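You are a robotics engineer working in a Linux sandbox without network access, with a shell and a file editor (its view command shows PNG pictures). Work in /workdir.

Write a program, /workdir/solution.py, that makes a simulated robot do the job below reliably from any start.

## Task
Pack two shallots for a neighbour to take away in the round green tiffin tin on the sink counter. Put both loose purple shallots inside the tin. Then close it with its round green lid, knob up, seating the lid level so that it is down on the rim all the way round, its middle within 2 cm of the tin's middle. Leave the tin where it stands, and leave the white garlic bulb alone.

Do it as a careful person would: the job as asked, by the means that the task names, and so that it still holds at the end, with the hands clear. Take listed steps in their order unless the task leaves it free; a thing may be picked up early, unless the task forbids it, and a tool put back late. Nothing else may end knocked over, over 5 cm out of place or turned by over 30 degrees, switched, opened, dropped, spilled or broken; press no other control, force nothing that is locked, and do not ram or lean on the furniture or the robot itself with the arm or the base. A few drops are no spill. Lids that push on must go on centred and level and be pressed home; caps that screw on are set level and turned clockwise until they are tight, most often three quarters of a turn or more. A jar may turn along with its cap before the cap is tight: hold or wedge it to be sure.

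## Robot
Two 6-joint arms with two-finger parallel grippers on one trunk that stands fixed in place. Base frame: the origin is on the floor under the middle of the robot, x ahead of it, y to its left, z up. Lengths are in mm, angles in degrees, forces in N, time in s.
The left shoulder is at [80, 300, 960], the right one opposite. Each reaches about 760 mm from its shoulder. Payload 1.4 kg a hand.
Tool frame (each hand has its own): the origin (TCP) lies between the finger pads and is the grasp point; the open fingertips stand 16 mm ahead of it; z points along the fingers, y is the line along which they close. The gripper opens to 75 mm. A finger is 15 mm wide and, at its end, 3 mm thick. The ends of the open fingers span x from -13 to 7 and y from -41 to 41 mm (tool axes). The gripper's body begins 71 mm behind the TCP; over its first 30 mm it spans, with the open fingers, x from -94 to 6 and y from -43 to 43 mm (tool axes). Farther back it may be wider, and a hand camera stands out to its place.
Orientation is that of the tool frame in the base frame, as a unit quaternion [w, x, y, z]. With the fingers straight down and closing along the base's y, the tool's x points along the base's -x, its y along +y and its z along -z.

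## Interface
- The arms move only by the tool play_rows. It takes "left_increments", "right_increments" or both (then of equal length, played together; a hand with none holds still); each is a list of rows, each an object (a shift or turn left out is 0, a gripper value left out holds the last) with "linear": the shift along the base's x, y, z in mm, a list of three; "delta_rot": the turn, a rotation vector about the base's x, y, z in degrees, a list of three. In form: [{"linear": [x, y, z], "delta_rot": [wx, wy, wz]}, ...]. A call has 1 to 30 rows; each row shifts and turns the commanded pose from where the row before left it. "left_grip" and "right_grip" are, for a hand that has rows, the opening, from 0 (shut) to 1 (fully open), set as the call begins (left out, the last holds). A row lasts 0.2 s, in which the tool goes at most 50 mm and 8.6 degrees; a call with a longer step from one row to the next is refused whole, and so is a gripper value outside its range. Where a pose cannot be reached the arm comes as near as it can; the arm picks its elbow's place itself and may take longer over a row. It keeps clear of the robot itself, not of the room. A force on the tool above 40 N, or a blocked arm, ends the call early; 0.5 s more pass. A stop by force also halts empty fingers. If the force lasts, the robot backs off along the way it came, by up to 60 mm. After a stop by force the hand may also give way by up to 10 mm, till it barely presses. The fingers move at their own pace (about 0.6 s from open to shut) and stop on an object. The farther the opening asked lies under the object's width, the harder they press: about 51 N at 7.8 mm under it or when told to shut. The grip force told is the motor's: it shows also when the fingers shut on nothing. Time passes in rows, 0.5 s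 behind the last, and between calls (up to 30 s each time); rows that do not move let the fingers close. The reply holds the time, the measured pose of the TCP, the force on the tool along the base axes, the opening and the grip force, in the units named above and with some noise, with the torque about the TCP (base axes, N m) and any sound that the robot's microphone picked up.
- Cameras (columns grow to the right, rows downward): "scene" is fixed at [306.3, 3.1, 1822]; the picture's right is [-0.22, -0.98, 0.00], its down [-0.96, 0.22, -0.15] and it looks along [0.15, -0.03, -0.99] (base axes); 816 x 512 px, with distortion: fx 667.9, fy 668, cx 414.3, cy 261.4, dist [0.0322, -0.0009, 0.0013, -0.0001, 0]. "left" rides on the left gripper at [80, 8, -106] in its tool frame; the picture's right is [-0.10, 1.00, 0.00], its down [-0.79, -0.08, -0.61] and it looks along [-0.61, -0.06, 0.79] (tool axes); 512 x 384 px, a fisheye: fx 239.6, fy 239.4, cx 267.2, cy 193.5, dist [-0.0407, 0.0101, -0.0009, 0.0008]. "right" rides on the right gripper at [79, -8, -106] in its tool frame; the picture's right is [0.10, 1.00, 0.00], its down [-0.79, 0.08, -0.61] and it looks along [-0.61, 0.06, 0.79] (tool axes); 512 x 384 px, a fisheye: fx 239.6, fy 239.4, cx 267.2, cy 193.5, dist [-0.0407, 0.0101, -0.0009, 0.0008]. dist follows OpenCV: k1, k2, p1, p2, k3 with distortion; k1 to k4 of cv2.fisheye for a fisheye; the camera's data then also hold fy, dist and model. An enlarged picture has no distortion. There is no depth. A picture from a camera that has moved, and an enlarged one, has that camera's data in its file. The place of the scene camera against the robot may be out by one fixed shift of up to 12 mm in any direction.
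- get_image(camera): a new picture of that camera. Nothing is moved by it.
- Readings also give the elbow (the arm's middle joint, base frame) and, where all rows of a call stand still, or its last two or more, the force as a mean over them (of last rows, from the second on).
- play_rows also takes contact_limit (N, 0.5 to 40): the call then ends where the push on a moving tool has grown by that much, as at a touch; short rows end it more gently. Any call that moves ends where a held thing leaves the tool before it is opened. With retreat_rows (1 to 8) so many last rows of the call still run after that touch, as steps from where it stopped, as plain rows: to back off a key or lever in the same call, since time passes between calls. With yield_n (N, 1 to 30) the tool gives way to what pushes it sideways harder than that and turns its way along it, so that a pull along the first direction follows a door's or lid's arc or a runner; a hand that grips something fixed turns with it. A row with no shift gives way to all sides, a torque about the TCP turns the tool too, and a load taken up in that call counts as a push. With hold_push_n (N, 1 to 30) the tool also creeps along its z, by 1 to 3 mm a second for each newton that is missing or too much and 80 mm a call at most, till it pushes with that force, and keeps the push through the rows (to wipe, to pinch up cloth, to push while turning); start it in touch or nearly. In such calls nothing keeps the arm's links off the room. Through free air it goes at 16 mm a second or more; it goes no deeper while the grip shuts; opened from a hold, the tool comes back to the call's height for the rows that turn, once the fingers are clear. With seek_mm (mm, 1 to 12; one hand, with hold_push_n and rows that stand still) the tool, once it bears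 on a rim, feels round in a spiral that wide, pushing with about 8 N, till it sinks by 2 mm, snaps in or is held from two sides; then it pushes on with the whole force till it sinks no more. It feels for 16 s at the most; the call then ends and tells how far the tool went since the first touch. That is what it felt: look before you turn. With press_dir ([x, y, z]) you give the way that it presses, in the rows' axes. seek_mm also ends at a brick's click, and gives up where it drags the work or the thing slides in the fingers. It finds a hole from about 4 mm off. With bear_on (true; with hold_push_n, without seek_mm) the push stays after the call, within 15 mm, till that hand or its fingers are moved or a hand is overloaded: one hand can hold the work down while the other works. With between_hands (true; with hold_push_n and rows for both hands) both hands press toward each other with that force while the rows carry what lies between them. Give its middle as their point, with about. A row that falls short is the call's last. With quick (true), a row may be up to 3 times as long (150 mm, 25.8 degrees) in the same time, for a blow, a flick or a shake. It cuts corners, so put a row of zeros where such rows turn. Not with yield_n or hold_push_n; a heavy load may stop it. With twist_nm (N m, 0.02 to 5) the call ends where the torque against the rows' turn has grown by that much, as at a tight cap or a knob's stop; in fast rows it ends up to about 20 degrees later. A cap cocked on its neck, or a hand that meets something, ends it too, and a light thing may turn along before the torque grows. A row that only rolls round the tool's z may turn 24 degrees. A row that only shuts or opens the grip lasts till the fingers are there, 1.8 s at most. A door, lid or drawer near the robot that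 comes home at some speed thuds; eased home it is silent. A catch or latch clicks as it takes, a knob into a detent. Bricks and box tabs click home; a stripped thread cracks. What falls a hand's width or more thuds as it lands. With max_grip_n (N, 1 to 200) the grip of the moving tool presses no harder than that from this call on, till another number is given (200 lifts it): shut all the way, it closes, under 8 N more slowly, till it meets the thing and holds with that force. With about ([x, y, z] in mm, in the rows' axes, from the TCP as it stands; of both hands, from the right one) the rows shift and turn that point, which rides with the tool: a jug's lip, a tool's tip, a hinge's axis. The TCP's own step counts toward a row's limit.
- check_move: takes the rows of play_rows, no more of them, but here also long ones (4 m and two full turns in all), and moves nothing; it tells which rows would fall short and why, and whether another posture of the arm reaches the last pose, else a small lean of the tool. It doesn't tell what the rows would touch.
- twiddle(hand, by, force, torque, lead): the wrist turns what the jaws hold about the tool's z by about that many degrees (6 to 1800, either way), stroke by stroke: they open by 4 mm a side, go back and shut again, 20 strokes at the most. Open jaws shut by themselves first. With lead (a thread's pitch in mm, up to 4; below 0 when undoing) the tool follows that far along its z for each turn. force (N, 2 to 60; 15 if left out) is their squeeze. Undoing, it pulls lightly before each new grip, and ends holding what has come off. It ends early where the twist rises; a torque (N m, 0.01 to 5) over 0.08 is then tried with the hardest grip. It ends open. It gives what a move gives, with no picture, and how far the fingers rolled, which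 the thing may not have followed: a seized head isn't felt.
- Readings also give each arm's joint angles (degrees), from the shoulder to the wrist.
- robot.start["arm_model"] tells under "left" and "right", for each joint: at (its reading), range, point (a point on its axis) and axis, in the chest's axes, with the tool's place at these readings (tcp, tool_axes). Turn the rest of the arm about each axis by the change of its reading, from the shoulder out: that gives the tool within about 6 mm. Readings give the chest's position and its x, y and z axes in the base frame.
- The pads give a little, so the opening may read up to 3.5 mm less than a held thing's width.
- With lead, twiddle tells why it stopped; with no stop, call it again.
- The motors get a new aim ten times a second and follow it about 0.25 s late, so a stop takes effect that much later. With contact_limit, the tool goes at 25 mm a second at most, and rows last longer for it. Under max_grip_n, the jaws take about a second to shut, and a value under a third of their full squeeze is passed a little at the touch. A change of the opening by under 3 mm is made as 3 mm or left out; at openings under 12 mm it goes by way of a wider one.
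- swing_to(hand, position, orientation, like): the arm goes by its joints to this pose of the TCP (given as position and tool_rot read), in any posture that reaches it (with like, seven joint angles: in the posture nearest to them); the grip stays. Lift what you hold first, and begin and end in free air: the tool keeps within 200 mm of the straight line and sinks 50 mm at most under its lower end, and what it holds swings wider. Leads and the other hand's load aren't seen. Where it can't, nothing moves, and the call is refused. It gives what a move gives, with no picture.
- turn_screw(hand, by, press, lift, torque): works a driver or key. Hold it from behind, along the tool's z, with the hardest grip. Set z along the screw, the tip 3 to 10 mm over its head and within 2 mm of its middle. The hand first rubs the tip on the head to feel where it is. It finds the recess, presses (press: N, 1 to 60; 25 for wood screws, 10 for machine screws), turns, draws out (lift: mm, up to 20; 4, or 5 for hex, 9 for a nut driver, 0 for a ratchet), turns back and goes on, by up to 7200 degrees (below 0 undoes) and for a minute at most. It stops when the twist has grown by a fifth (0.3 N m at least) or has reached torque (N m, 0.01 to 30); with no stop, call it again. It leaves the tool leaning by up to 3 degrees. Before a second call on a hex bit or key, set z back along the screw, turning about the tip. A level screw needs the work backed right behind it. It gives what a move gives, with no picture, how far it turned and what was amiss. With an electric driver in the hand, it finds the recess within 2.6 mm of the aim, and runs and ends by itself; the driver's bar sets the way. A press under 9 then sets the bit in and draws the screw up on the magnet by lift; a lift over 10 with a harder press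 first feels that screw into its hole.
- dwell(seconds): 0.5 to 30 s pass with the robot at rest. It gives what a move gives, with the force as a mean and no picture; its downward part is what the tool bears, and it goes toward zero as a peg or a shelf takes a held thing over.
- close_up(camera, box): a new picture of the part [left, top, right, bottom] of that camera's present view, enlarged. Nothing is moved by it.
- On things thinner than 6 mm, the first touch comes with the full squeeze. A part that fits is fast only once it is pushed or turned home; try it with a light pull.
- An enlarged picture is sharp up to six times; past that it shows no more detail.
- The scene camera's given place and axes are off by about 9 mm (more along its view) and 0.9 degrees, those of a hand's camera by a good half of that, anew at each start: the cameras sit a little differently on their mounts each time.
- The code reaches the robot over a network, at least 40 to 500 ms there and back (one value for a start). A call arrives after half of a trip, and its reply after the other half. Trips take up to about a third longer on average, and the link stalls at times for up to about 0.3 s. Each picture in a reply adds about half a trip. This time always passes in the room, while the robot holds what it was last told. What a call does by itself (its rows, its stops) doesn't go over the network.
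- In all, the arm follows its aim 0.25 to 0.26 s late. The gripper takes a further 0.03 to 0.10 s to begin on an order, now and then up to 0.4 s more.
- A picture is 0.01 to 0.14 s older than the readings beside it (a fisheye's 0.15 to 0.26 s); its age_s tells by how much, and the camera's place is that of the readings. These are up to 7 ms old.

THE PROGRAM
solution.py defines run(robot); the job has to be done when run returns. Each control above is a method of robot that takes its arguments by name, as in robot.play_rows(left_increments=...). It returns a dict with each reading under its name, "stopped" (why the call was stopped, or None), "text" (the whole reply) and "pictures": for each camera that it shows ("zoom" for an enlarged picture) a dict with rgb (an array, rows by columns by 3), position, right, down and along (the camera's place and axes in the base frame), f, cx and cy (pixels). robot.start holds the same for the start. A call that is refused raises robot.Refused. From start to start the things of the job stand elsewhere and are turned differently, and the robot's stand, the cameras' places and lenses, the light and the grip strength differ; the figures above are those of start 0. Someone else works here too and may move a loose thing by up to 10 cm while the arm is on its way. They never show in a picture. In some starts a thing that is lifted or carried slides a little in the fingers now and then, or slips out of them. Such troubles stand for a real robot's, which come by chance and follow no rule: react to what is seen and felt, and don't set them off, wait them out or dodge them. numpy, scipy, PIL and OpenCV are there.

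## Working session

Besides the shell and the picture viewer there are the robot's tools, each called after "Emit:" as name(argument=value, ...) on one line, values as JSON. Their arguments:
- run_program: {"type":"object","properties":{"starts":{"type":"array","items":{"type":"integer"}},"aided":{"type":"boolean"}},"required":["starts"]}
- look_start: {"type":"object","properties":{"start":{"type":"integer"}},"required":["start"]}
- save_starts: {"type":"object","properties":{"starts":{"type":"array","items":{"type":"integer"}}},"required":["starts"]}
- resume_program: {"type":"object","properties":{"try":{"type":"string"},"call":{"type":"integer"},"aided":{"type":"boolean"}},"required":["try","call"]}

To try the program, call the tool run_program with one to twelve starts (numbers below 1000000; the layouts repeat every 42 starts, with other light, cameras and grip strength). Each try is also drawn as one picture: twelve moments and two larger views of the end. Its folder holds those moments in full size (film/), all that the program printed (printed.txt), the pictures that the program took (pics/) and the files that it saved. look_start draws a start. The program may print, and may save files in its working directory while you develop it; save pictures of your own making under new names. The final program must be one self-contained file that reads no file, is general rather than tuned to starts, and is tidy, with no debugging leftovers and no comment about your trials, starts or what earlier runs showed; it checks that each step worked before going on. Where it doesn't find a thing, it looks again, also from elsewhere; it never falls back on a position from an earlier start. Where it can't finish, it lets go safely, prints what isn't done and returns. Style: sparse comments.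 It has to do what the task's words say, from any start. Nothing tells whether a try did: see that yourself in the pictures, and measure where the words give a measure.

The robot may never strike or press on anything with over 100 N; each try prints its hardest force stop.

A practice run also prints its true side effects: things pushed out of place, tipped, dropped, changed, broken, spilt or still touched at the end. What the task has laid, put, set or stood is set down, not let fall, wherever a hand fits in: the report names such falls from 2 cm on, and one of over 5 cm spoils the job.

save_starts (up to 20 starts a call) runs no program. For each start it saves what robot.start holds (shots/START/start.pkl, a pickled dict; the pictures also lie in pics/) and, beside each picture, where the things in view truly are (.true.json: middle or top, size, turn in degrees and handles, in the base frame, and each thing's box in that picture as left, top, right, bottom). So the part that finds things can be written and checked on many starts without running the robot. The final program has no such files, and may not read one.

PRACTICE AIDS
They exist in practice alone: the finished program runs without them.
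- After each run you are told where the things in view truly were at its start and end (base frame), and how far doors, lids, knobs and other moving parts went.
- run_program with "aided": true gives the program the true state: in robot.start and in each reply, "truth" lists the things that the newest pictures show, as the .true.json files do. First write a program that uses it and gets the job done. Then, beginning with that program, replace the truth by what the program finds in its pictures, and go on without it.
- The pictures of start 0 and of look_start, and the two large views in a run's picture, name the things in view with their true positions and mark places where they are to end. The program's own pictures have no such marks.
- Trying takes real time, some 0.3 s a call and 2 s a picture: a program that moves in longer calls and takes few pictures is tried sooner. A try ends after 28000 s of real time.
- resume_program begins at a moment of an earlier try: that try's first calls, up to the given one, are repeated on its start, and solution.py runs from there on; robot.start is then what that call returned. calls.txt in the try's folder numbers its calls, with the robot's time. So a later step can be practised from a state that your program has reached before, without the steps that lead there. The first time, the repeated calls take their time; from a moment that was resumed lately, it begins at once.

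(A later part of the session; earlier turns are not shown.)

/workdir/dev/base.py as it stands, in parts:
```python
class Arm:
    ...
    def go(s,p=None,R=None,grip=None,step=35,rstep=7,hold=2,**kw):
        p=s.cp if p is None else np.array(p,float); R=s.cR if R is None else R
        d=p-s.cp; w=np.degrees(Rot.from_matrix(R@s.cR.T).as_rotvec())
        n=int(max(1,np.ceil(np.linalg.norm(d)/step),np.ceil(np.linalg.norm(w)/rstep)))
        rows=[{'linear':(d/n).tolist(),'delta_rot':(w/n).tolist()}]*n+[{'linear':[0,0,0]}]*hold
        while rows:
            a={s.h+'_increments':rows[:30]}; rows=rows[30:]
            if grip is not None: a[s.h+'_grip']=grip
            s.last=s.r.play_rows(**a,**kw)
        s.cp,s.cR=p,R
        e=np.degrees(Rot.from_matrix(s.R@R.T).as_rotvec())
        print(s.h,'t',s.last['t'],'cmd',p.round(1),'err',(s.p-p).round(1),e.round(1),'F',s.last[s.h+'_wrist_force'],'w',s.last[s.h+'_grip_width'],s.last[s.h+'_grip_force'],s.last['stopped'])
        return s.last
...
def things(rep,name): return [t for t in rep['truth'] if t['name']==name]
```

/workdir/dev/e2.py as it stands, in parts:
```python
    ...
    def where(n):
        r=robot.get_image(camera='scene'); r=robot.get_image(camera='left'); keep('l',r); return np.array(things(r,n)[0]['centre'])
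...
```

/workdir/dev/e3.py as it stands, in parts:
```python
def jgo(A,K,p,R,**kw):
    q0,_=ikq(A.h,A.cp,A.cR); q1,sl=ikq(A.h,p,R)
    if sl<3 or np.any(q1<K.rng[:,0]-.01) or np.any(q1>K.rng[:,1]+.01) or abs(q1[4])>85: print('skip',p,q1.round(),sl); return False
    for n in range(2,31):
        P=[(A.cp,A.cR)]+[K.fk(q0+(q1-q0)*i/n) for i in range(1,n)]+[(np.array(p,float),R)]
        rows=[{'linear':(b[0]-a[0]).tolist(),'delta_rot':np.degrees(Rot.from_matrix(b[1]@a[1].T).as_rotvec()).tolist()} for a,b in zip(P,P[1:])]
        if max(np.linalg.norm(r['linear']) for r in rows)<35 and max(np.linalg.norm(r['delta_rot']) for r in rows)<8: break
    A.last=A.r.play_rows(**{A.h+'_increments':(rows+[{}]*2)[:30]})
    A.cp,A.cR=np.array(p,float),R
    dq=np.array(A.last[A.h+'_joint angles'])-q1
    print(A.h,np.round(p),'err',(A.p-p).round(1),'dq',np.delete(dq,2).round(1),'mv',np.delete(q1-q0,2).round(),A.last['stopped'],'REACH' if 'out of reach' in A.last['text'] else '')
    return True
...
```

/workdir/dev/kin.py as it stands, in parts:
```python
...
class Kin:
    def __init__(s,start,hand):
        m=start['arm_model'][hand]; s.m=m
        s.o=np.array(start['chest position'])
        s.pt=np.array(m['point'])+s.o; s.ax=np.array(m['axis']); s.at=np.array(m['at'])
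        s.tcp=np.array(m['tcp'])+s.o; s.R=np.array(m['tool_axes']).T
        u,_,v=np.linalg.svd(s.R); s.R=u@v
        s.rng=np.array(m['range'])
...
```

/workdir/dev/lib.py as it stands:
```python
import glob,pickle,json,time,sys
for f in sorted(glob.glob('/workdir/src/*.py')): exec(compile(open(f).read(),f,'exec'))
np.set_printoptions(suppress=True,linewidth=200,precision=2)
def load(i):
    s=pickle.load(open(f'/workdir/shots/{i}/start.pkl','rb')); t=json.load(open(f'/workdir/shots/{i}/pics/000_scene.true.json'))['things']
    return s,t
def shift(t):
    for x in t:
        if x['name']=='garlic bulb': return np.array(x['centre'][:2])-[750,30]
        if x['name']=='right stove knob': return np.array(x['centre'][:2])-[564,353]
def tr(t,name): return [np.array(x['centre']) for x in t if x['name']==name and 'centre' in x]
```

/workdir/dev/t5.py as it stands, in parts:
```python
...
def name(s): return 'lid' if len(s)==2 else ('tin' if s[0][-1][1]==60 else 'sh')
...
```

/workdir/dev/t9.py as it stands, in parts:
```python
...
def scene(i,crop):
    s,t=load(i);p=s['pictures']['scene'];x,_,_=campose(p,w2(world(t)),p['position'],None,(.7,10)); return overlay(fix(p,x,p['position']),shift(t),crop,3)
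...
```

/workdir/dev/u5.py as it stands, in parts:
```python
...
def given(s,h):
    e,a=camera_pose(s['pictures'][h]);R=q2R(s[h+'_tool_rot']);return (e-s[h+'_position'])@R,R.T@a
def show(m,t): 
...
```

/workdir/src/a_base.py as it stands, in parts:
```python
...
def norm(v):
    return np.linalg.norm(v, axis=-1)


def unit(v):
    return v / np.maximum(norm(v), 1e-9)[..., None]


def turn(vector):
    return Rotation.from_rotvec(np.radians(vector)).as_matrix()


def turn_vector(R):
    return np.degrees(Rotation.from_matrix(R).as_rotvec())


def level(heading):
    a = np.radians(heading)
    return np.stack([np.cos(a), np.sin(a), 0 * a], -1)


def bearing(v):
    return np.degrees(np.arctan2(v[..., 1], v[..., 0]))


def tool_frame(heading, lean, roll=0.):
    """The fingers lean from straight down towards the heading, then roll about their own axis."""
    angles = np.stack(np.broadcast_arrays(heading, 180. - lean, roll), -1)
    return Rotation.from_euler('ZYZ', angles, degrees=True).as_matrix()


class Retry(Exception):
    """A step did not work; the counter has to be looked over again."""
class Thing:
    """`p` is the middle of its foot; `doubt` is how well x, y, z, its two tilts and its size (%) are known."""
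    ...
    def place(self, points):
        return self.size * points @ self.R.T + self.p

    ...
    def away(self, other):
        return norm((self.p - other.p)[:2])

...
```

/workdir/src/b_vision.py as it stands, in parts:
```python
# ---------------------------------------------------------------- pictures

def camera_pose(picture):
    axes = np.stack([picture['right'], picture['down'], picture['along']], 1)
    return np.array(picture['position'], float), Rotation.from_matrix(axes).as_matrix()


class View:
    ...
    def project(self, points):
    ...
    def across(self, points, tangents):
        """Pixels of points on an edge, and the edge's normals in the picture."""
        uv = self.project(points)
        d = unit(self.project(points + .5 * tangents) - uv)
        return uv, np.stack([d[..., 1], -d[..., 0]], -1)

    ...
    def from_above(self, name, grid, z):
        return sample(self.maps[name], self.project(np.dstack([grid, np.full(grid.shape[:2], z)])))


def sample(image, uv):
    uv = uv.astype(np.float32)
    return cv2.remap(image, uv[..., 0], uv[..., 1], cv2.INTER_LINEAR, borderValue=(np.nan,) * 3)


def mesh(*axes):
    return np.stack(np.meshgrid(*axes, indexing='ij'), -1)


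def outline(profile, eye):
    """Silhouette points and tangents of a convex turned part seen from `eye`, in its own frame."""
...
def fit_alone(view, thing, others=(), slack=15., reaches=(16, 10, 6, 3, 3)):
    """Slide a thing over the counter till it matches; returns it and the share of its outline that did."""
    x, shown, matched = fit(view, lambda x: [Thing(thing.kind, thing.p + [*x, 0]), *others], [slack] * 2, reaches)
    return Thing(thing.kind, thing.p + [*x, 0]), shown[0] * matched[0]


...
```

```bash
cd /workdir/src; cat > c_find.py <<'E'
# ---------------------------------------------------------------- the counter and what stands on it

CELL = 2.
GRID = mesh(np.arange(280, 900, CELL), np.arange(-560, 520, CELL))

# The fittings (near x, near y, height), from the front end of the seam between stone and wood.
WOOD_FRONT = 15.
SINK = (106., -205., 30.)
STOVE = (158., 133., 115.)


def disc_mean(image, outer, inner=0):
    reach = np.arange(-int(outer / CELL), int(outer / CELL) + 1) * CELL
    r = norm(mesh(reach, reach))
    kernel = ((r <= outer) & (r >= inner)).astype(np.float32)
    return cv2.filter2D(np.nan_to_num(image), -1, kernel / kernel.sum())


def peaks(score, least, apart, most):
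    score, places = score.copy(), []
    while len(places) < most and score.max() > least:
        places.append(GRID[np.unravel_index(np.argmax(score), score.shape)])
        score[norm(GRID - places[-1]) < apart] = -np.inf
    return [np.append(xy, COUNTER) for xy in places]


def find_corner(view):
    """The front end of the counter's seam, or None."""
    def line(a, b):
        return np.linspace(a, b, 40) + COUNTER * UP

    def step(name, points, normal, width, full):
        at = corners[:, None] + points
        inner, outer = (sample(view.maps[name], view.project(at + s * width * np.array(normal))) for s in (1, -1))
        return np.nan_to_num(np.clip((inner - outer) / full, -1, 1)).mean(1)

    front = np.vstack([line([0, -400, 0], [0, -10, 0]), line([WOOD_FRONT, 10, 0], [WOOD_FRONT, 300, 0])])
    seam = line([40, 0, 0], [380, 0, 0])
    sink = line([SINK[0], SINK[1] - 250, SINK[2]], [SINK[0], SINK[1] - 5, SINK[2]])
    corner = np.array([450., 50., 0.])
    for reach, cell, width in ((175, 5, 5.), (24, 1.5, 2.5)):
        corners = corner + mesh(*[np.arange(-reach, reach + 1., cell)] * 2, [0.]).reshape(-1, 3)
        score = step('light', sink, (1, 0, 0), width, .5)
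        for w in (width, 30):
            score += step('warm', seam, (0, 1, 0), w + 1, .25) + step('light', front, (1, 0, 0), w, 1.)
        corner = corners[np.argmax(score)]
    return corner + COUNTER * UP if score.max() > 1.8 else None


def knob_contrast(view, lid):
    points, tangents = outline(SHAPES['lid'][1], view.eye - lid.p)
    uv, normals = view.across(points + lid.p, tangents)
    normals *= np.sign(np.sum(normals * (uv - uv.mean(0))))
    at = mesh(*[np.arange(-4., 5)] * 2).reshape(-1, 1, 2) + uv
    detail = view.maps['light'] - cv2.GaussianBlur(view.maps['light'], (0, 0), 2.5)
    inner, outer = (sample(detail, at + s * normals) for s in (-1.5, 1.5))
    return np.nan_to_num(np.clip((inner - outer) / .1, -1, 1)).mean(1).max()


def find_green(view):
    """Round green things as (as a tin, as a lid, likeness to a lid): a lid shows a knob, a tin deep shade."""
    found = []
    for p in peaks(disc_mean(view.from_above('green', GRID, COUNTER + 30), 62), .4, 100, 4):
        tin, tin_match = fit_alone(view, Thing('tin', p))
        lid, lid_match = fit_alone(view, Thing('lid', p))
        if max(tin_match, lid_match) > .25 and all(tin.away(other[0]) > 80 for other in found):
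            inside = tin.p + TIN_HEIGHT * UP + np.arange(15, 50., 5)[:, None, None] * level(np.arange(0, 360, 15.))
            shade = np.nanstd(sample(view.maps['light'], view.project(inside)))
            found.append((tin, lid, knob_contrast(view, lid) + .3 * (lid_match - tin_match) - .6 * min(shade, .6) - .05))
    return sorted(found[:2], key=lambda item: item[2])


def find_shallots(view, others):
    image = view.from_above('purple', GRID, COUNTER + SHALLOT_MIDDLE)
    found = []
    for p in peaks(disc_mean(image, 14) - .5 * disc_mean(image, 44, 34), .25, 29, 5):
        shallot, match = fit_alone(view, Thing('shallot', p), others, 8., (8, 5, 3))
        if match > .25 and all(shallot.away(other) > 25 for other in found):
            found.append(shallot)
    return found


def find_garlic(view, scene):
    """A pale ball that is brighter than its shadow nearly all round, or None."""
    z = COUNTER + 21
    light = cv2.GaussianBlur(view.from_above('light', GRID, z), (0, 0), .7)
    cells = mesh(*map(np.arange, light.shape))[..., ::-1]
    score = 0
    for direction in level(np.arange(0, 360, 15.))[:, :2] / CELL:
        inner, outer = (sample(light, cells + r * direction) for r in (19, 28))
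        score += np.nan_to_num(np.clip((inner - outer) / .25, -1, 1)) / 24
    tint = disc_mean(view.from_above('green', GRID, z) + view.from_above('purple', GRID, z), 18)
    score[(tint > .15) | (scene.inland(GRID) < 20) | (light < np.nanmedian(light))] = 0
    return next((Thing('garlic', p) for p in peaks(score, .55, 50, 1)), None)


def outside(a, b):
    """Signed distance to the corner region where both a and b are below zero."""
    return np.hypot(np.maximum(a, 0), np.maximum(b, 0)) + np.minimum(np.maximum(a, b), 0)


class Scene:
    # Upright cylinders (radius, height) that the hands keep away from.
    BULK = {'lid': [(68, 10), (40, 19), (20, 57)], 'shallot': [(16, 28), (8, 41)], 'garlic': [(27, 48)]}

    def __init__(self):
        self.corner = self.tin = self.lid = self.garlic = None
        self.loose, self.packed = [], []

    def landmarks(self):
        return [t for t in (self.tin, self.lid, *self.loose) if t is not None]

    def inland(self, points):
        """How far points lie within the free part of the counter top."""
        x, y = points[..., 0] - self.corner[0], points[..., 1] - self.corner[1]
        return np.min([x - WOOD_FRONT * (y > 0), 430 - x, outside(SINK[0] - x, y - SINK[1]),
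                       outside(STOVE[0] - x, STOVE[1] - y)], 0)

    def gaps(self, points, skip=None):
        """Distances from points to the counter top, and to each thing that rises from it."""
        x, y, z = np.moveaxis(points - self.corner.astype(points.dtype), -1, 0)
        floor = outside(-15 - x, z)
        stove = np.minimum(outside(outside(STOVE[0] - x, STOVE[1] - y), z - STOVE[2]),
                           outside(outside(STOVE[0] + 40 - x, STOVE[1] + 40 - y), z - STOVE[2] - 40))
        dials = outside(outside(STOVE[0] - 32 - x, STOVE[1] + 120 - y), z - STOVE[2] + 15)
        gaps = [outside(outside(SINK[0] - x, y - SINK[1]), z - SINK[2]), np.minimum(stove, dials)]
        for thing in (*self.landmarks(), *self.packed, self.garlic):
            if thing is not None and thing is not skip:
                dx, dy, dz = (float(v) for v in thing.p - self.corner)
                r, h = np.hypot(x - dx, y - dy), z - dz
                if thing.kind == 'tin':
                    gaps.append(outside(np.maximum(r - TIN_OUTER, TIN_INNER - r), h - TIN_HEIGHT))
                    floor = floor - TIN_FLOOR * (r < TIN_OUTER)
                else:
                    gaps.append(np.min([outside(r - a, h - b) for a, b in self.BULK[thing.kind]], 0))
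        return floor, gaps


E
cat > d_arm.py <<'E'
# ---------------------------------------------------------------- arms

UPPER_ARM, FOREARM, WRIST, HAND_LENGTH, HAND_OFFSET = 264., np.hypot(245, 60), 74., 166.3, 44.
BEND = np.degrees(np.arctan2(60, 245))
# Joints: heading, shoulder, elbow, wrist pitch, wrist yaw, roll.
LOWEST = np.array([-100., -70., BEND + 9, -86., -84., -115.])
HIGHEST = np.array([100., 115., 172., 86., 84., 115.])
FRICTION = np.array([.15, .7, .6, .28, .28, .33])


def raised(flat, angle):
    a = np.radians(angle)[..., None]
    return np.cos(a) * flat + np.sin(a) * UP


def dot(a, b):
    return np.sum(a * b, -1)


def hand_body():
    """Spheres that stand for the shut hand, as rows of x, y, z, radius, and the way each goes on opening."""
    rows = []
    for z in (16, 10, 4, -3, -10, -17, -24, -31, -38, -45, -52, -60):
        back = np.interp(-z, [-16, 0, 15, 33, 45], [-12, -23, -38, -61, -95])
        inner = .054 * (16 - z)
        outer = inner + np.interp(-z, [-16, 5, 25, 42, 56], [3.5, 5.5, 11, 17.5, 22])
        for x, y in ((6, inner), (6, outer), (back, inner), (back, outer), ((6 + back) / 2, outer)):
            rows += [(x, side * y, z, 0, side) for side in (1, -1)]
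    fingers = len(rows)
    rows += [(x, y, -69, 10, 0) for x in (-2, -86) for y in np.linspace(-36, 36, 5)]
    rows += [(-44, 0, z, 34, 0) for z in (-100, -130)] + [(-85, 0, -85, 24, 0)]
    rows += [(x, .1 * x, -110, 9, 0) for x in np.linspace(-10, 70, 8)] + [(88, 8.8, -116.5, 18, 0)]
    return np.array(rows, float), fingers


def crowding(gap, wanted):
    return np.maximum(1 - gap / wanted, 0) ** 2


def minimise(cost, low, high, seed=None, count=1200):
    """Random search that narrows in on its best samples."""
    rng = np.random.default_rng(0)
    low, high = np.array(low, float), np.array(high, float)
    x = rng.uniform(low, high, (count, len(low)))
    if seed is not None:
        x[:20] = seed
    for spread in (.16, .1, .06, .03, .015):
        best = x[np.argsort(cost(x))[:20]]
        x = best[rng.integers(20, size=count // 4)]
        x = np.vstack([best, np.clip(x + spread * (high - low) * rng.normal(size=x.shape), low, high)])
    return x[np.argmin(cost(x))]


class Arm:
    """Poses are in the frame of the scene; `shift` and `twist` tell how far the hand is from its readings."""

    def __init__(self, robot, name):
        self.robot, self.name, self.side = robot, name, 1 if name == 'left' else -1
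        self.reply = robot.start
        self.base = np.array(robot.start['chest position']) + [60, 300 * self.side, 0]
        self.aim, self.aim_lost = self.reading(), False
        self.lead = np.stack([-FRICTION, FRICTION])
        self.rising = np.zeros(6, int)
        self.shift, self.twist, self.looked_from = np.zeros(3), np.zeros(3), None
        eye, axes = camera_pose(robot.start['pictures'][name])
        self.given_mount = self.mount = (eye - self.aim[0]) @ self.aim[1], self.aim[1].T @ axes
        self.body, self.finger_rows = hand_body()
        self.body[self.finger_rows:, 1] *= self.side
        self.home = self.inverse(self.base + 280 * level(35 * self.side) + 50 * UP, tool_frame(35 * self.side, 25))[0]

    def forward(self, q):
        """Tool pose as the motors would read it, and spheres along the wrist and forearm."""
        heading, shoulder, elbow, pitch, yaw, roll = np.moveaxis(q, -1, 0)
        out, slope = level(heading), shoulder + elbow - 90
        at_elbow = self.base + 20 * out + UPPER_ARM * raised(out, 90 - shoulder)
        at_wrist = at_elbow + FOREARM * raised(out, BEND - slope)
        at_hand = at_wrist + WRIST * raised(out, -slope - pitch)
        R = tool_frame(heading, 90 - slope - pitch) @ Rotation.from_euler(
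            'XZ', np.stack([-yaw, roll], -1), degrees=True).as_matrix()
        links = [at_hand, at_hand + 45 * raised(out, 90 - slope - pitch), at_wrist, .75 * at_wrist + .25 * at_elbow]
        return at_hand + HAND_LENGTH * R[..., 2] + HAND_OFFSET * R[..., 0], R, np.stack(links, -2)

    def inverse(self, p, R):
        """Joints for a read pose, and what is to spare in reach (mm) or joint range."""
        at_hand = p - HAND_LENGTH * R[..., 2] - HAND_OFFSET * R[..., 0] - self.base
        heading = bearing(at_hand)
        out, z = level(heading), R[..., 2]
        yaw = np.degrees(np.arcsin(np.clip(dot(z, level(heading + 90)), -1, 1)))
        dip = np.degrees(np.arctan2(-z[..., 2], dot(z, out)))
        under = -raised(out, 90 - dip)
        roll = np.degrees(np.arctan2(dot(R[..., 0], np.cross(z, under)), dot(R[..., 0], under)))
        at_wrist = at_hand - WRIST * raised(out, -dip) - 20 * out
        span = norm(at_wrist)
        inner = np.clip((UPPER_ARM ** 2 + span ** 2 - FOREARM ** 2) / (2 * UPPER_ARM * span), -1, 1)
        rise = np.degrees(np.arctan2(at_wrist[..., 2], dot(at_wrist, out)) + np.arccos(inner))
        fore = at_wrist - UPPER_ARM * raised(out, rise)
        slope = BEND - np.degrees(np.arctan2(fore[..., 2], dot(fore, out)))
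        q = np.stack([heading, 90 - rise, slope + rise, dip - slope, yaw, roll], -1)
        room = np.minimum(np.delete(q - LOWEST, 2, -1).min(-1), (HIGHEST - q).min(-1))
        return np.clip(q, LOWEST, HIGHEST), np.minimum(UPPER_ARM + FOREARM - 2 - span, 2 * room)

    def joints_for(self, p, R):
        return self.inverse(p - self.shift, R @ turn(-self.twist))

    def true(self, p, R):
        return p + self.shift, R @ turn(self.twist)

    def reading(self):
        R = Rotation.from_quat(np.roll(self.reply[self.name + '_tool_rot'], -1)).as_matrix()
        return np.array(self.reply[self.name + '_position'], float), R

    def pose(self):
        return self.true(*self.reading())

    def joints(self):
        return self.inverse(*self.reading())[0]

    def width(self):
        return self.reply[self.name + '_grip_width']

    def spheres(self, opening):
        return self.body[:, :3] + np.multiply.outer(opening / 2, np.outer(self.body[:, 4], [0, 1, 0]))

    def risk(self, scene, q, opening, load=None, skip=None, wanted=18.):
        """For rows of joints: a cost that grows as the arm nears things, and its least gap."""
        p, R, links = self.forward(q)
        p, R = self.true(p, R)
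        load = np.zeros((0, 4)) if load is None else load
        parts = [self.spheres(opening), load[:, :3]]
        points = np.concatenate([p[:, None] + part @ R.swapaxes(1, 2) for part in parts] + [links + self.shift], 1)
        radii = np.concatenate([self.body[:, 3], load[:, 3], [36, 40, 48, 48]]).astype(np.float32)
        floor, gaps = scene.gaps(points.astype(np.float32), skip)
        floor = (floor - radii)[:, :len(self.body)].min(1)
        gaps = np.array([(gap - radii).min(1) for gap in gaps])
        return 10 * crowding(gaps, wanted).sum(0) + 6 * crowding(floor, wanted / 3), np.minimum(gaps.min(0), floor)

    def picture(self):
        return self.robot.get_image(camera=self.name)['pictures'][self.name]

    def view(self):
        """A new picture, with the camera in the tool frame."""
        view = View(self.picture(), self.mount)
        fingers = self.spheres(np.array(self.width()))[:self.finger_rows]
        view.fingers = [cv2.convexHull(view.project(fingers[k::2]).astype(np.float32))[:, 0] for k in (0, 1)]
        return view

    def view_of_scene(self):
        view, (p, R) = self.view(), self.pose()
        view.eye, view.axes = p + R @ view.eye, R @ view.axes
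        return view

    def play(self, rows, **options):
        for k in range(0, len(rows), 30):
            self.reply = self.robot.play_rows(**{self.name + '_increments': rows[k:k + 30]}, **options)
            if self.reply['stopped'] or 'out of reach' in self.reply['text']:
                self.aim, self.aim_lost = self.reading(), True
                raise Retry(f"the {self.name} arm stopped: {self.reply['stopped'] or 'out of reach'}")

    def grip(self, opening, force=None):
        options = {} if force is None else {'max_grip_n': force}
        self.play([{}] * (4 if opening else 8), **{self.name + '_grip': opening / OPEN}, **options)

    def follow(self, path, step):
        """Run along a dense path of joints, aiming ahead of each joint by its friction."""
        p, R, _ = self.forward(path)
        turned = norm(turn_vector(R[1:] @ R[:-1].swapaxes(1, 2)))
        effort = np.append(0, np.cumsum(np.maximum(norm(np.diff(p, axis=0)) / step, turned / 5.5) + 1e-6))
        t = np.linspace(0, 1, int(1.4 * effort[-1]) + 3)[1:]
        rows, passed = [], path[0]
        for at in effort[-1] * t * t * (3 - 2 * t):
            q = np.array([np.interp(at, effort, column) for column in path.T])
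            moved = np.abs(q - passed) > .06
            self.rising = np.where(moved, q > passed, self.rising)
            passed = np.where(moved, q, passed)
            self.order = np.clip(q + self.lead[self.rising, range(6)], LOWEST - 1, HIGHEST + 1)
            p, R, _ = self.forward(self.order)
            shift, spin = p - self.aim[0], turn_vector(R @ self.aim[1].T)
            n = int(max(norm(shift) / 49, norm(spin) / 8.4)) + 1
            rows += [{'linear': (shift / n).tolist(), 'delta_rot': (spin / n).tolist()}] * n
            self.aim = p, R
        self.play(rows + [{}])

    def glide(self, p, R, step=12., within=None):
        """Go in a straight line; with `within`, then creep on till the readings are that close."""
        for _ in range(4 if within else 1):
            p0, R0 = self.pose()
            t = np.linspace(0, 1, 30)[:, None]
            path = self.joints_for(p0 + t * (p - p0), turn(t * turn_vector(R @ R0.T)) @ R0)[0]
            self.follow(path, step)
            if within:
                worked = np.flatnonzero(np.abs(path[-1] - path[0]) > .08)
                lag = np.clip(self.order - self.joints(), -2.5 * FRICTION, 2.5 * FRICTION)
                self.lead[self.rising[worked], worked] = lag[worked]
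                if norm(self.pose()[0] - p) < within:
                    break

    def travel(self, scene, goal, load=None, step=30.):
        """Go by the joints to a goal, by a detour where the direct way comes near things."""
        start, opening = self.joints(), np.array(max(self.width(), 30.))

        def via(x):
            p, R, _ = self.forward(start + (goal - start) * x[:, [0, 1, 1, 1, 1, 1]])
            return self.inverse(p + x[:, 2:3] * UP - x[:, 3:4] * level(bearing(p - self.base)), R)[0]

        def paths(x, count):
            t, middle = np.linspace(0, 1, count)[:, None, None], via(x)
            return np.concatenate([start + t * (middle - start), (middle + t * (goal - middle))[1:]])

        def cost(x):
            q = paths(x, 9)
            risk = self.risk(scene, q.reshape(-1, 6), opening, load, wanted=30.)[0].reshape(q.shape[:2])
            strides = norm(np.diff(self.forward(q.reshape(-1, 6))[0].reshape(*q.shape[:2], 3), axis=0))
            return np.sum((strides + 5) * (1 + risk[1:] + risk[:-1]), 0) + 60 * norm(x[:, :2] - .5) + .3 * x[:, 2]

        x = np.array([.5, .5, 0, 0])
        if self.risk(scene, paths(x[None], 12)[:, 0], opening, load, wanted=30.)[0].max() > .3:
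            x = minimise(cost, [0, 0, 0, 0], [1, 1, 120, 140], x, 160)
        self.follow(paths(x[None], 40)[:, 0], step)

    def park(self, scene):
        if norm(self.joints() - self.home) > 4:
            self.travel(scene, self.home)
        if self.aim_lost:
            p, R, _ = self.forward(self.home)
            self.reply = self.robot.swing_to(hand=self.name, position=p.tolist(), like=self.reply[self.name + '_joint angles'],
                                             orientation=np.roll(Rotation.from_matrix(R).as_quat(), 1).tolist())
            self.aim, self.aim_lost = (p, R), False


E
cat > e_plan.py <<'E'
# ---------------------------------------------------------------- choosing how to hold the hand

HOVER = 80.


class Approach:
    """A pose to end at, and the straight way down to it. `held` is where the thing sits in the tool frame."""

    def __init__(self, arm, x, p, R, way, opening, held, cost, gap):
        self.arm, self.x, self.p, self.R, self.way = arm, x, p, R, way
        self.opening, self.held, self.cost, self.gap = float(opening), held, cost, gap

    def at(self, height):
        return self.p + self.way * height / self.way[2], self.R

    def joints(self, height=None):
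        return self.arm.joints_for(*self.at(self.way[2] if height is None else height))[0]


def choose(arm, scene, layout, low, high, rise, load=None, skip=None, like=None):
    """The best approach among layout(x) = (point, R, held, opening, dislike).

    The last variable is how far the top of the approach is drawn back. `like` is a choice to stay close to.
    """
    span = np.maximum(np.subtract(high, low), 1e-9)

    def weigh(x):
        point, R, held, opening, cost = layout(x)
        p = point - (R @ held[..., None])[..., 0]
        way = rise * UP - x[:, -1:] * level(bearing(p - arm.base))
        risks, gaps, spares = [], [], []
        for t in (0, .15, .35, .6, 1):
            q, spare = arm.joints_for(p + t * way, R)
            risk, gap = arm.risk(scene, q, opening, load, skip)
            risks.append(risk), gaps.append(gap), spares.append(spare)
        spare = np.min(spares, 0)
        cost = cost + np.max(risks, 0) + 4 * crowding(spare, 10.) + 5 * np.maximum(1 - spare, 0) + .5 * (x[:, -1] / 60) ** 2
        return p, R, way, opening, np.broadcast_to(held, p.shape), cost, np.minimum(np.min(gaps, 0), 3 * spare)

    def cost(x):
        return weigh(x)[5] + (0 if like is None else 12 * norm((x - like.x) / span))

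    x = minimise(cost, low, high, None if like is None else like.x, 1000 if like is None else 400)
    return Approach(arm, x, *(np.array(v[0]) for v in weigh(x[None])))


def posture(arm, point, x):
    """x starts with heading (from straight out), lean and roll."""
    R = tool_frame(bearing(point - arm.base) + x[:, 0], x[:, 1], x[:, 2])
    return R, .7 * (x[:, 0] / 40) ** 2 + .5 * ((x[:, 1] - 25) / 35) ** 2 + (x[:, 2] / 35) ** 2


def plan_shallot_pick(arm, scene, shallot, like=None):
    def layout(x):
        point = shallot.p + SHALLOT_MIDDLE * UP
        R, dislike = posture(arm, point, x)
        held = np.array([-3., 0, 5]) + x[:, 3:4] * [7, 0, 8]
        return point, R, held, x[:, 4], dislike + 3 * x[:, 3] ** 2 + 1.5 * ((OPEN - x[:, 4]) / 22) ** 2

    return choose(arm, scene, layout, [-55, -10, -55, 0, 50, 0], [55, 75, 55, 1, OPEN, 80], HOVER, skip=shallot, like=like)


def shallot_load(held):
    return np.array([[*held, SHALLOT_RADIUS - 4]])


def plan_shallot_drop(arm, scene, held, foot, spread, like=None):
    """Set a held shallot down within `spread` of `foot`, near the edge of that to leave room."""
    def layout(x):
        point = foot + (SHALLOT_RADIUS + x[:, 5:6]) * UP + spread * x[:, 3:5]
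        R, dislike = posture(arm, point, x)
        off = norm(x[:, 3:5])
        dislike += 2 * (x[:, 5] / 10) ** 2 + 100 * np.maximum(off - 1, 0) + (0 if scene.packed else 4 * crowding(off, .9))
        return point, R, held, np.full(len(x), 46.), dislike

    return choose(arm, scene, layout, [-55, -10, -40, -1, -1, 0, 0], [55, 70, 40, 1, 1, 13, 60], HOVER,
                  shallot_load(held), like=like)


KNOB_HELD = np.array([-5., 0, 1])


def plan_lid_pick(arm, scene, leans, like=None):
    def layout(x):
        lid = scene.lid
        point = lid.place(KNOB_HEIGHT * UP)
        R, dislike = posture(arm, point, x)
        upright = turn(np.degrees(np.cross(UP, lid.R[:, 2])))
        return point, upright @ R, KNOB_HELD, np.full(len(x), OPEN), dislike

    return choose(arm, scene, layout, [-55, leans[0], 0, 0], [55, leans[1], 0, 60], 60., skip=scene.lid, like=like)


def plan_lid_drop(arm, scene, lid, foot, like=None):
    """Set down, level, a lid that is given in the tool frame."""
    up = lid.R[:, 2]
    ahead = unit(np.cross([0, 1, 0], up))
    flat = np.stack([ahead, np.cross(up, ahead), up])

    def layout(x):
        R = turn(np.outer(bearing(foot - arm.base) + x[:, 0], UP)) @ flat
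        return foot, R, lid.p, np.full(len(x), OPEN), .7 * (x[:, 0] / 40) ** 2

    return choose(arm, scene, layout, [-55, 0], [55, 40], 40., like=like)


def lid_in_hand(lean):
    R = tool_frame(0., lean).T
    return Thing('lid', KNOB_HELD - KNOB_HEIGHT * R[:, 2], R)


def lid_load(lid):
    rim = np.vstack([62 * level(np.arange(0, 360, 22.5)), [0, 0, 0]]) + LID_PLUG * UP
    return np.column_stack([lid.place(rim), np.full(len(rim), 6.)])


E
cd ../dev; cat >> lib.py <<'E'
class Fake:
    def __init__(s,st): s.start=st
def truescene(t):
    sc=Scene();d=shift(t);d=np.zeros(2) if d is None else d
    sc.corner=np.r_[d+[424.5,67.5],860];sc.garlic=Thing('garlic',np.r_[d+[750,30],860])
    sc.tin=Thing('tin',np.r_[tr(t,'tiffin tin')[0][:2],860]);sc.lid=Thing('lid',np.r_[tr(t,'tiffin lid')[0][:2],860])
    sc.loose=[Thing('shallot',np.r_[c[:2],860]) for c in tr(t,'shallot')]
    return sc
E
cat > u6.py <<'E'
from lib import *
s,t=load(0);arms=[Arm(Fake(s),h) for h in('left','right')]
a=arms[0];print(a.joints(),a.home,s['left_joint angles'],len(a.body))
q=np.random.default_rng(1).uniform([-60,-20,40,-70,-60,-90],[60,70,130,70,60,90],(200,6));p,R,_=a.forward(q);print(np.percentile(np.abs(a.inverse(p,R)[0]-q).max(1),[50,90]))
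for i in range(int(sys.argv[1]),int(sys.argv[2])):
    s,t=load(i);sc=truescene(t);t0=time.time();o=f'{i:2d}'
    for sh in sorted(sc.loose,key=lambda s:s.p[1]):
        best=None;sc.loose.remove(sh)
        for a in arms:
            if norm((sh.p-a.base)[:2])>760: continue
            pk=plan_shallot_pick(a,sc,sh);dr=plan_shallot_drop(a,sc,pk.held,sc.tin.p+4*UP,42)
            if best is None or pk.cost+dr.cost<best[0].cost+best[1].cost: best=pk,dr
        pk,dr=best;sc.packed.append(Thing('shallot',dr.p+dr.R@dr.held-16*UP))
        o+=f' | {pk.arm.name[0]} {pk.cost:5.1f} gap{pk.gap:5.1f} {np.round(pk.x[:3]).astype(int)} g{pk.x[3]:.1f} w{pk.opening:.0f} > {dr.cost:5.1f} gap{dr.gap:5.1f} {np.round(dr.x[:3]).astype(int)} dz{dr.x[5]:.0f}'
    print(o,round(time.time()-t0),flush=True)
E
export OMP_NUM_THREADS=1 OPENBLAS_NUM_THREADS=1; (python3 u6.py 0 21 > /tmp/o1 & python3 u6.py 21 42 > /tmp/o2; wait); cat /tmp/o1 /tmp/o2
```

```text
[ 0.23 26.61 93.19 59.86  0.23  0.23] [ 35.   -11.45 108.92  57.53  -0.    -0.  ] [-0.3, 26.6, 0.0, 93.2, 59.9, 90.2, -0.3] 142
[0. 0.]
[ 0.23 26.61 93.19 59.86  0.23  0.23] [ 35.   -11.45 108.92  57.53  -0.    -0.  ] [-0.3, 26.6, 0.0, 93.2, 59.9, 90.2, -0.3] 142
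[0. 0.]Traceback (most recent call last):
  File "/workdir/dev/u6.py", line 11, in <module>
    pk=plan_shallot_pick(a,sc,sh);dr=plan_shallot_drop(a,sc,pk.held,sc.tin.p+4*UP,42)
                                     ~~~~~~~~~~~~~~~~~^^^^^^^^^^^^^^^^^^^^^^^^^^^^^^^
  File "/workdir/src/e_plan.py", line 76, in plan_shallot_drop
    return choose(arm, scene, layout, [-55, -10, -40, -1, -1, 0, 0], [55, 70, 40, 1, 1, 13, 60], HOVER,
                  shallot_load(held), like=like)
  File "/workdir/src/e_plan.py", line 43, in choose
    x = minimise(cost, low, high, None if like is None else like.x, 1000 if like is None else 400)
  File "/workdir/src/d_arm.py", line 48, in minimise
    best = x[np.argsort(cost(x))[:20]]
                        ~~~~^^^
  File "/workdir/src/e_plan.py", line 41, in cost
    return weigh(x)[5] + (0 if like is None else 12 * norm((x - like.x) / span))
           ~~~~~^^^
  File "/workdir/src/e_plan.py", line 28, in weigh
    point, R, held, opening, cost = layout(x)
                                    ~~~~~~^^^
  File "/workdir/src/e_plan.py", line 70, in layout
    point = foot + (SHALLOT_RADIUS + x[:, 5:6]) * UP + spread * x[:, 3:5]
            ~~~~~~~~~~~~~~~~~~~~~~~~~~~~~~~~~~~~~~~~~^~~~~~~~~~~~~~~~~~~~
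ValueError: operands could not be broadcast together with shapes (1000,3) (1000,2) 
Traceback (most recent call last):
  File "/workdir/dev/u6.py", line 11, in <module>
    pk=plan_shallot_pick(a,sc,sh);dr=plan_shallot_drop(a,sc,pk.held,sc.tin.p+4*UP,42)
                                     ~~~~~~~~~~~~~~~~~^^^^^^^^^^^^^^^^^^^^^^^^^^^^^^^
  File "/workdir/src/e_plan.py", line 76, in plan_shallot_drop
    return choose(arm, scene, layout, [-55, -10, -40, -1, -1, 0, 0], [55, 70, 40, 1, 1, 13, 60], HOVER,
  File "/workdir/src/e_plan.py", line 43, in choose
    x = minimise(cost, low, high, None if like is None else like.x, 1000 if like is None else 400)
  File "/workdir/src/d_arm.py", line 48, in minimise
    best = x[np.argsort(cost(x))[:20]]
                        ~~~~^^^
  File "/workdir/src/e_plan.py", line 41, in cost
    return weigh(x)[5] + (0 if like is None else 12 * norm((x - like.x) / span))
           ~~~~~^^^
  File "/workdir/src/e_plan.py", line 28, in weigh
    point, R, held, opening, cost = layout(x)
                                    ~~~~~~^^^
  File "/workdir/src/e_plan.py", line 70, in layout
    point = foot + (SHALLOT_RADIUS + x[:, 5:6]) * UP + spread * x[:, 3:5]
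            ~~~~~~~~~~~~~~~~~~~~~~~~~~~~~~~~~~~~~~~~~^~~~~~~~~~~~~~~~~~~~
ValueError: operands could not be broadcast together with shapes (1000,3) (1000,2) 
```

```bash
cd /workdir/dev; sed -i 's/point = foot + (SHALLOT_RADIUS + x\[:, 5:6\]) \* UP + spread \* x\[:, 3:5\]/point = foot + SHALLOT_RADIUS * UP + x[:, 3:6] * [spread, spread, 1]/' ../src/e_plan.py
export OMP_NUM_THREADS=1 OPENBLAS_NUM_THREADS=1; (python3 u6.py 0 21 > /tmp/o1 & python3 u6.py 21 42 > /tmp/o2; wait); cat /tmp/o1 /tmp/o2 | grep '|'
```

```text
 0 | r   3.0 gap  6.8 [-8 72 -2] g0.5 w69 >   1.9 gap  9.7 [-21  41   7] dz4 | r   5.5 gap  3.7 [ 2 55  6] g1.0 w65 >   2.4 gap 14.2 [-16  20  16] dz7 2
 1 | r   7.3 gap  5.6 [-13  75  13] g0.9 w55 >   1.2 gap 15.4 [12 41  2] dz4 | l   2.1 gap  6.4 [14 44  1] g0.5 w59 >   3.2 gap  6.0 [-50  37  13] dz2 2
 2 | r   1.9 gap  5.7 [-17  46   0] g0.4 w73 >   1.7 gap 11.4 [ 3 40  0] dz5 | r   1.7 gap  5.6 [-33  25   5] g0.5 w70 >   2.2 gap 10.5 [ -5  12 -17] dz3 2
 3 | r   0.4 gap  5.3 [-5 11  0] g0.2 w72 >   3.2 gap  6.2 [-4 46 -6] dz3 | l   7.6 gap  3.1 [-20  52  17] g1.0 w68 >  10.6 gap -0.0 [ -2  53 -17] dz1 3
 4 | r   0.3 gap  5.4 [1 6 0] g0.2 w75 >   2.0 gap  5.5 [-10  36   8] dz3 | l  25.2 gap -6.4 [32 49 26] g1.0 w60 >   5.9 gap  6.2 [-47  46  27] dz2 2
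 5 | r   0.3 gap  5.7 [0 4 1] g0.2 w74 >   2.0 gap  7.2 [-13  42   2] dz3 | r   0.9 gap  5.2 [-21  38   0] g0.4 w71 >   6.5 gap  8.5 [-1 28 22] dz12 3
 6 | r   0.4 gap  5.3 [4 5 0] g0.2 w75 >   2.2 gap  8.6 [17 42 -1] dz5 | r   9.1 gap  3.2 [ 13  55 -16] g1.0 w68 >   4.4 gap  8.9 [ 8 29  3] dz3 3
 7 | r   2.2 gap  6.5 [-7 72 -1] g0.4 w71 >   1.8 gap  6.2 [-8 33  7] dz2 | l   6.1 gap  6.8 [55 46  7] g0.9 w75 >   4.5 gap  7.3 [-52  42  13] dz0 3
 8 | r   0.9 gap  5.7 [ 8 39  1] g0.5 w73 >   1.7 gap  9.9 [-8 36 -1] dz3 | r   7.9 gap  5.2 [ 9 46  9] g0.7 w52 >   3.2 gap  8.5 [-5 14  1] dz3 3
 9 | r   0.8 gap  5.5 [-16  32   0] g0.4 w68 >   1.7 gap  8.6 [-14  38  -4] dz3 | r   2.2 gap  6.8 [ 4 43 -5] g0.7 w68 >   2.7 gap 10.9 [-4 15 19] dz4 3
10 | r   0.4 gap  5.3 [ 6 15  0] g0.3 w74 >   1.8 gap  6.5 [-2 38 -3] dz2 | l   2.6 gap  6.2 [ 25  30 -10] g0.8 w74 >   3.2 gap 13.2 [ 36  12 -20] dz7 3
11 | r   0.9 gap  5.6 [-24  35   0] g0.4 w75 >   1.6 gap  7.6 [-13  41   1] dz1 | l   2.0 gap  5.2 [10 39 -4] g0.5 w60 >  10.3 gap  0.8 [18 39 -2] dz3 3
12 | r   5.9 gap  9.1 [-13  75   0] g0.8 w64 >   1.5 gap  9.7 [-11  38  13] dz3 | l   1.3 gap  5.8 [ 7 35 -3] g0.5 w69 >   4.0 gap 10.2 [-53  38  14] dz6 3
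13 | r   0.4 gap  5.4 [-7 14  0] g0.3 w75 >   3.9 gap  6.6 [ 6 51  3] dz2 | l   3.4 gap  4.7 [-12  38  11] g0.7 w57 >  10.1 gap  0.4 [ 11  50 -15] dz1 3
14 | r   0.3 gap  5.7 [-4  5 -1] g0.2 w75 >   2.2 gap  7.7 [-15  41   5] dz5 | r   1.5 gap  6.1 [-35  42   0] g0.5 w74 >   1.3 gap 10.7 [-7 11 12] dz3 3
15 | r   0.3 gap  5.4 [2 6 0] g0.2 w75 >   2.2 gap  6.2 [-21  35  -7] dz3 | l   1.5 gap  6.7 [21 41 -1] g0.6 w69 >   8.0 gap  3.5 [19 25  1] dz2 3
16 | r   2.8 gap  6.3 [-6 75 -4] g0.5 w68 >   1.9 gap  7.5 [-22  36  11] dz2 | l   3.1 gap  7.4 [21 53 -6] g0.9 w74 >   7.1 gap  5.6 [-48  48  23] dz2 2
17 | r   0.4 gap  5.3 [-1  9  0] g0.2 w74 >   2.3 gap  7.5 [-19  41  -5] dz4 | l  11.6 gap  0.6 [ -1  57 -24] g1.0 w56 >   6.0 gap  6.8 [10 29 -9] dz6 2
18 | r   0.7 gap  5.1 [14 26  0] g0.3 w74 >   1.9 gap  7.8 [-8 36 -7] dz4 | l  21.2 gap -2.3 [36 38 50] g1.0 w50 >   3.6 gap 12.5 [ 39  17 -11] dz7 3
19 | r   1.2 gap  5.3 [ 3 58 -1] g0.3 w71 >   2.0 gap  7.1 [-21  36  -4] dz2 | r   5.3 gap  3.6 [-18  44  13] g0.7 w62 >   3.9 gap 11.3 [-11  19  19] dz9 3
20 | l   0.8 gap  5.3 [ 3 36  0] g0.4 w69 >   1.9 gap 10.3 [-19  40   0] dz4 | l   2.7 gap  5.3 [11 44  0] g0.4 w56 >   8.9 gap  3.2 [-10  32   1] dz8 2
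21 | r   0.5 gap  5.3 [ 5 21  0] g0.3 w74 >   1.6 gap  8.0 [ 2 40 -1] dz2 | l   1.2 gap  4.7 [-6 27 -1] g0.3 w67 >   5.7 gap  4.7 [-39  36  22] dz5 2
22 | r   0.4 gap  5.5 [ 4 16  0] g0.3 w75 >   1.9 gap  6.2 [ 3 37  4] dz2 | l  13.3 gap  2.8 [-11  55  17] g0.9 w60 >   8.1 gap  4.7 [-44  57  27] dz3 2
23 | r   2.7 gap  5.3 [-48   8  25] g0.5 w74 >   1.6 gap  7.1 [ 8 37 -2] dz0 | l   1.7 gap  6.1 [-13  45   3] g0.6 w71 >   5.2 gap  9.8 [-47  31   6] dz6 3
24 | r   0.5 gap  5.7 [-2 18  0] g0.4 w75 >   1.9 gap  7.8 [-24  36   4] dz3 | l   1.4 gap  5.7 [22 44  1] g0.4 w71 >   5.1 gap  8.4 [ 31  16 -16] dz8 3
25 | r   1.2 gap  5.5 [16 47 -2] g0.5 w75 >   2.1 gap  8.2 [-10  30  10] dz3 | r   4.3 gap  4.5 [ 18  55 -14] g1.0 w66 >   3.3 gap 11.8 [ 3 12 -9] dz7 3
26 | r   0.3 gap  5.4 [0 7 0] g0.2 w74 >   1.9 gap  6.8 [-23  40   2] dz3 | l   3.2 gap  5.1 [23 51 -8] g0.7 w60 >   9.3 gap  2.2 [ 8 32  0] dz4 3
27 | r   2.5 gap  7.0 [-3 69  0] g0.4 w68 >   1.7 gap  8.2 [12 40 -3] dz2 | l   1.4 gap  5.5 [17 45  0] g0.4 w65 >   3.4 gap  5.4 [-50  38  16] dz3 3
28 | r   4.9 gap  4.1 [ 52  26 -16] g0.6 w64 >   1.5 gap 11.6 [ 2 41  1] dz3 | r   3.7 gap  5.7 [-23  47   6] g0.7 w65 >   3.5 gap  9.0 [14 20  5] dz1 3
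29 | l   2.0 gap  5.9 [-30  26   7] g0.6 w67 >   1.5 gap  8.8 [-10  38  -1] dz0 | l   1.2 gap  5.8 [22 37  0] g0.4 w68 >   2.2 gap 12.0 [ 2 11  4] dz5 3
30 | r   2.3 gap  5.8 [-17  61  -1] g0.4 w69 >   1.8 gap  8.8 [ 1 39 -3] dz3 | r   1.1 gap  4.9 [13 36  0] g0.3 w67 >   2.7 gap 12.4 [-5  7 -9] dz8 3
31 | r   0.4 gap  5.6 [-5 18  0] g0.3 w75 >   2.9 gap  8.1 [-11  47   1] dz3 | l   1.9 gap  5.3 [-28  43   2] g0.5 w67 >  10.8 gap -0.4 [ 4 44  7] dz1 3
32 | l   0.8 gap  5.1 [ 2 41  0] g0.4 w72 >   1.7 gap  8.0 [ 7 40  1] dz2 | l   3.3 gap  5.4 [55 52  5] g0.6 w67 >   3.9 gap  8.7 [12 21  5] dz6 3
33 | r   6.8 gap  6.8 [ 55  21 -14] g0.7 w57 >   1.7 gap  7.7 [-10  37  15] dz2 | r   2.3 gap  5.5 [35 49 -5] g0.6 w66 >   1.8 gap 12.6 [-6 10  3] dz6 3
34 | r   0.4 gap  5.6 [0 7 0] g0.2 w75 >   1.9 gap  5.7 [-11  36  -6] dz2 | l   0.7 gap  5.3 [12 14  0] g0.3 w74 >   4.0 gap  8.8 [ 32   5 -36] dz3 3
35 | r   0.4 gap  5.6 [-10   5  -4] g0.2 w75 >   2.4 gap  5.8 [ 6 40 -4] dz2 | r   6.7 gap  6.6 [ 2 46 11] g1.0 w64 >   2.6 gap 12.1 [ 10  20 -10] dz6 3
36 | r   0.6 gap  5.5 [-9 21  0] g0.4 w70 >   2.1 gap 10.8 [-1 45  1] dz5 | l   5.3 gap  3.8 [ 20  54 -16] g0.9 w64 >   9.9 gap  0.7 [ 13  54 -16] dz2 3
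37 | r   1.8 gap  5.7 [-9 75  1] g0.3 w64 >   2.1 gap  6.4 [-24  36  -6] dz3 | l  11.1 gap  4.6 [41 50  9] g0.9 w55 >   8.3 gap  3.4 [ 5 31  1] dz2 3
38 | l   2.7 gap  5.5 [-19  30   8] g0.6 w64 >   1.5 gap 11.7 [13 36 -1] dz3 | l   1.6 gap  4.9 [15 27 -2] g0.4 w60 >   4.0 gap  9.1 [ -5  14 -15] dz6 3
39 | r   0.4 gap  5.3 [0 9 0] g0.2 w74 >   2.2 gap  9.4 [12 38 -2] dz5 | l   4.9 gap  4.6 [  1  42 -18] g0.9 w56 >   3.8 gap 11.1 [-50  38  16] dz4 3
40 | l   0.6 gap  5.5 [-2 37  0] g0.4 w73 >   2.0 gap  9.1 [-12  41   1] dz3 | l   4.4 gap  4.9 [ 2 46 12] g0.8 w55 >   7.3 gap  3.6 [-10  33  -7] dz1 2
41 | r   0.4 gap  5.5 [ 6 18  0] g0.3 w73 >   1.6 gap  7.9 [-8 42 -2] dz3 | l   1.5 gap  5.6 [-24  39   0] g0.4 w74 >  10.3 gap  0.7 [15 36  1] dz0 3
```

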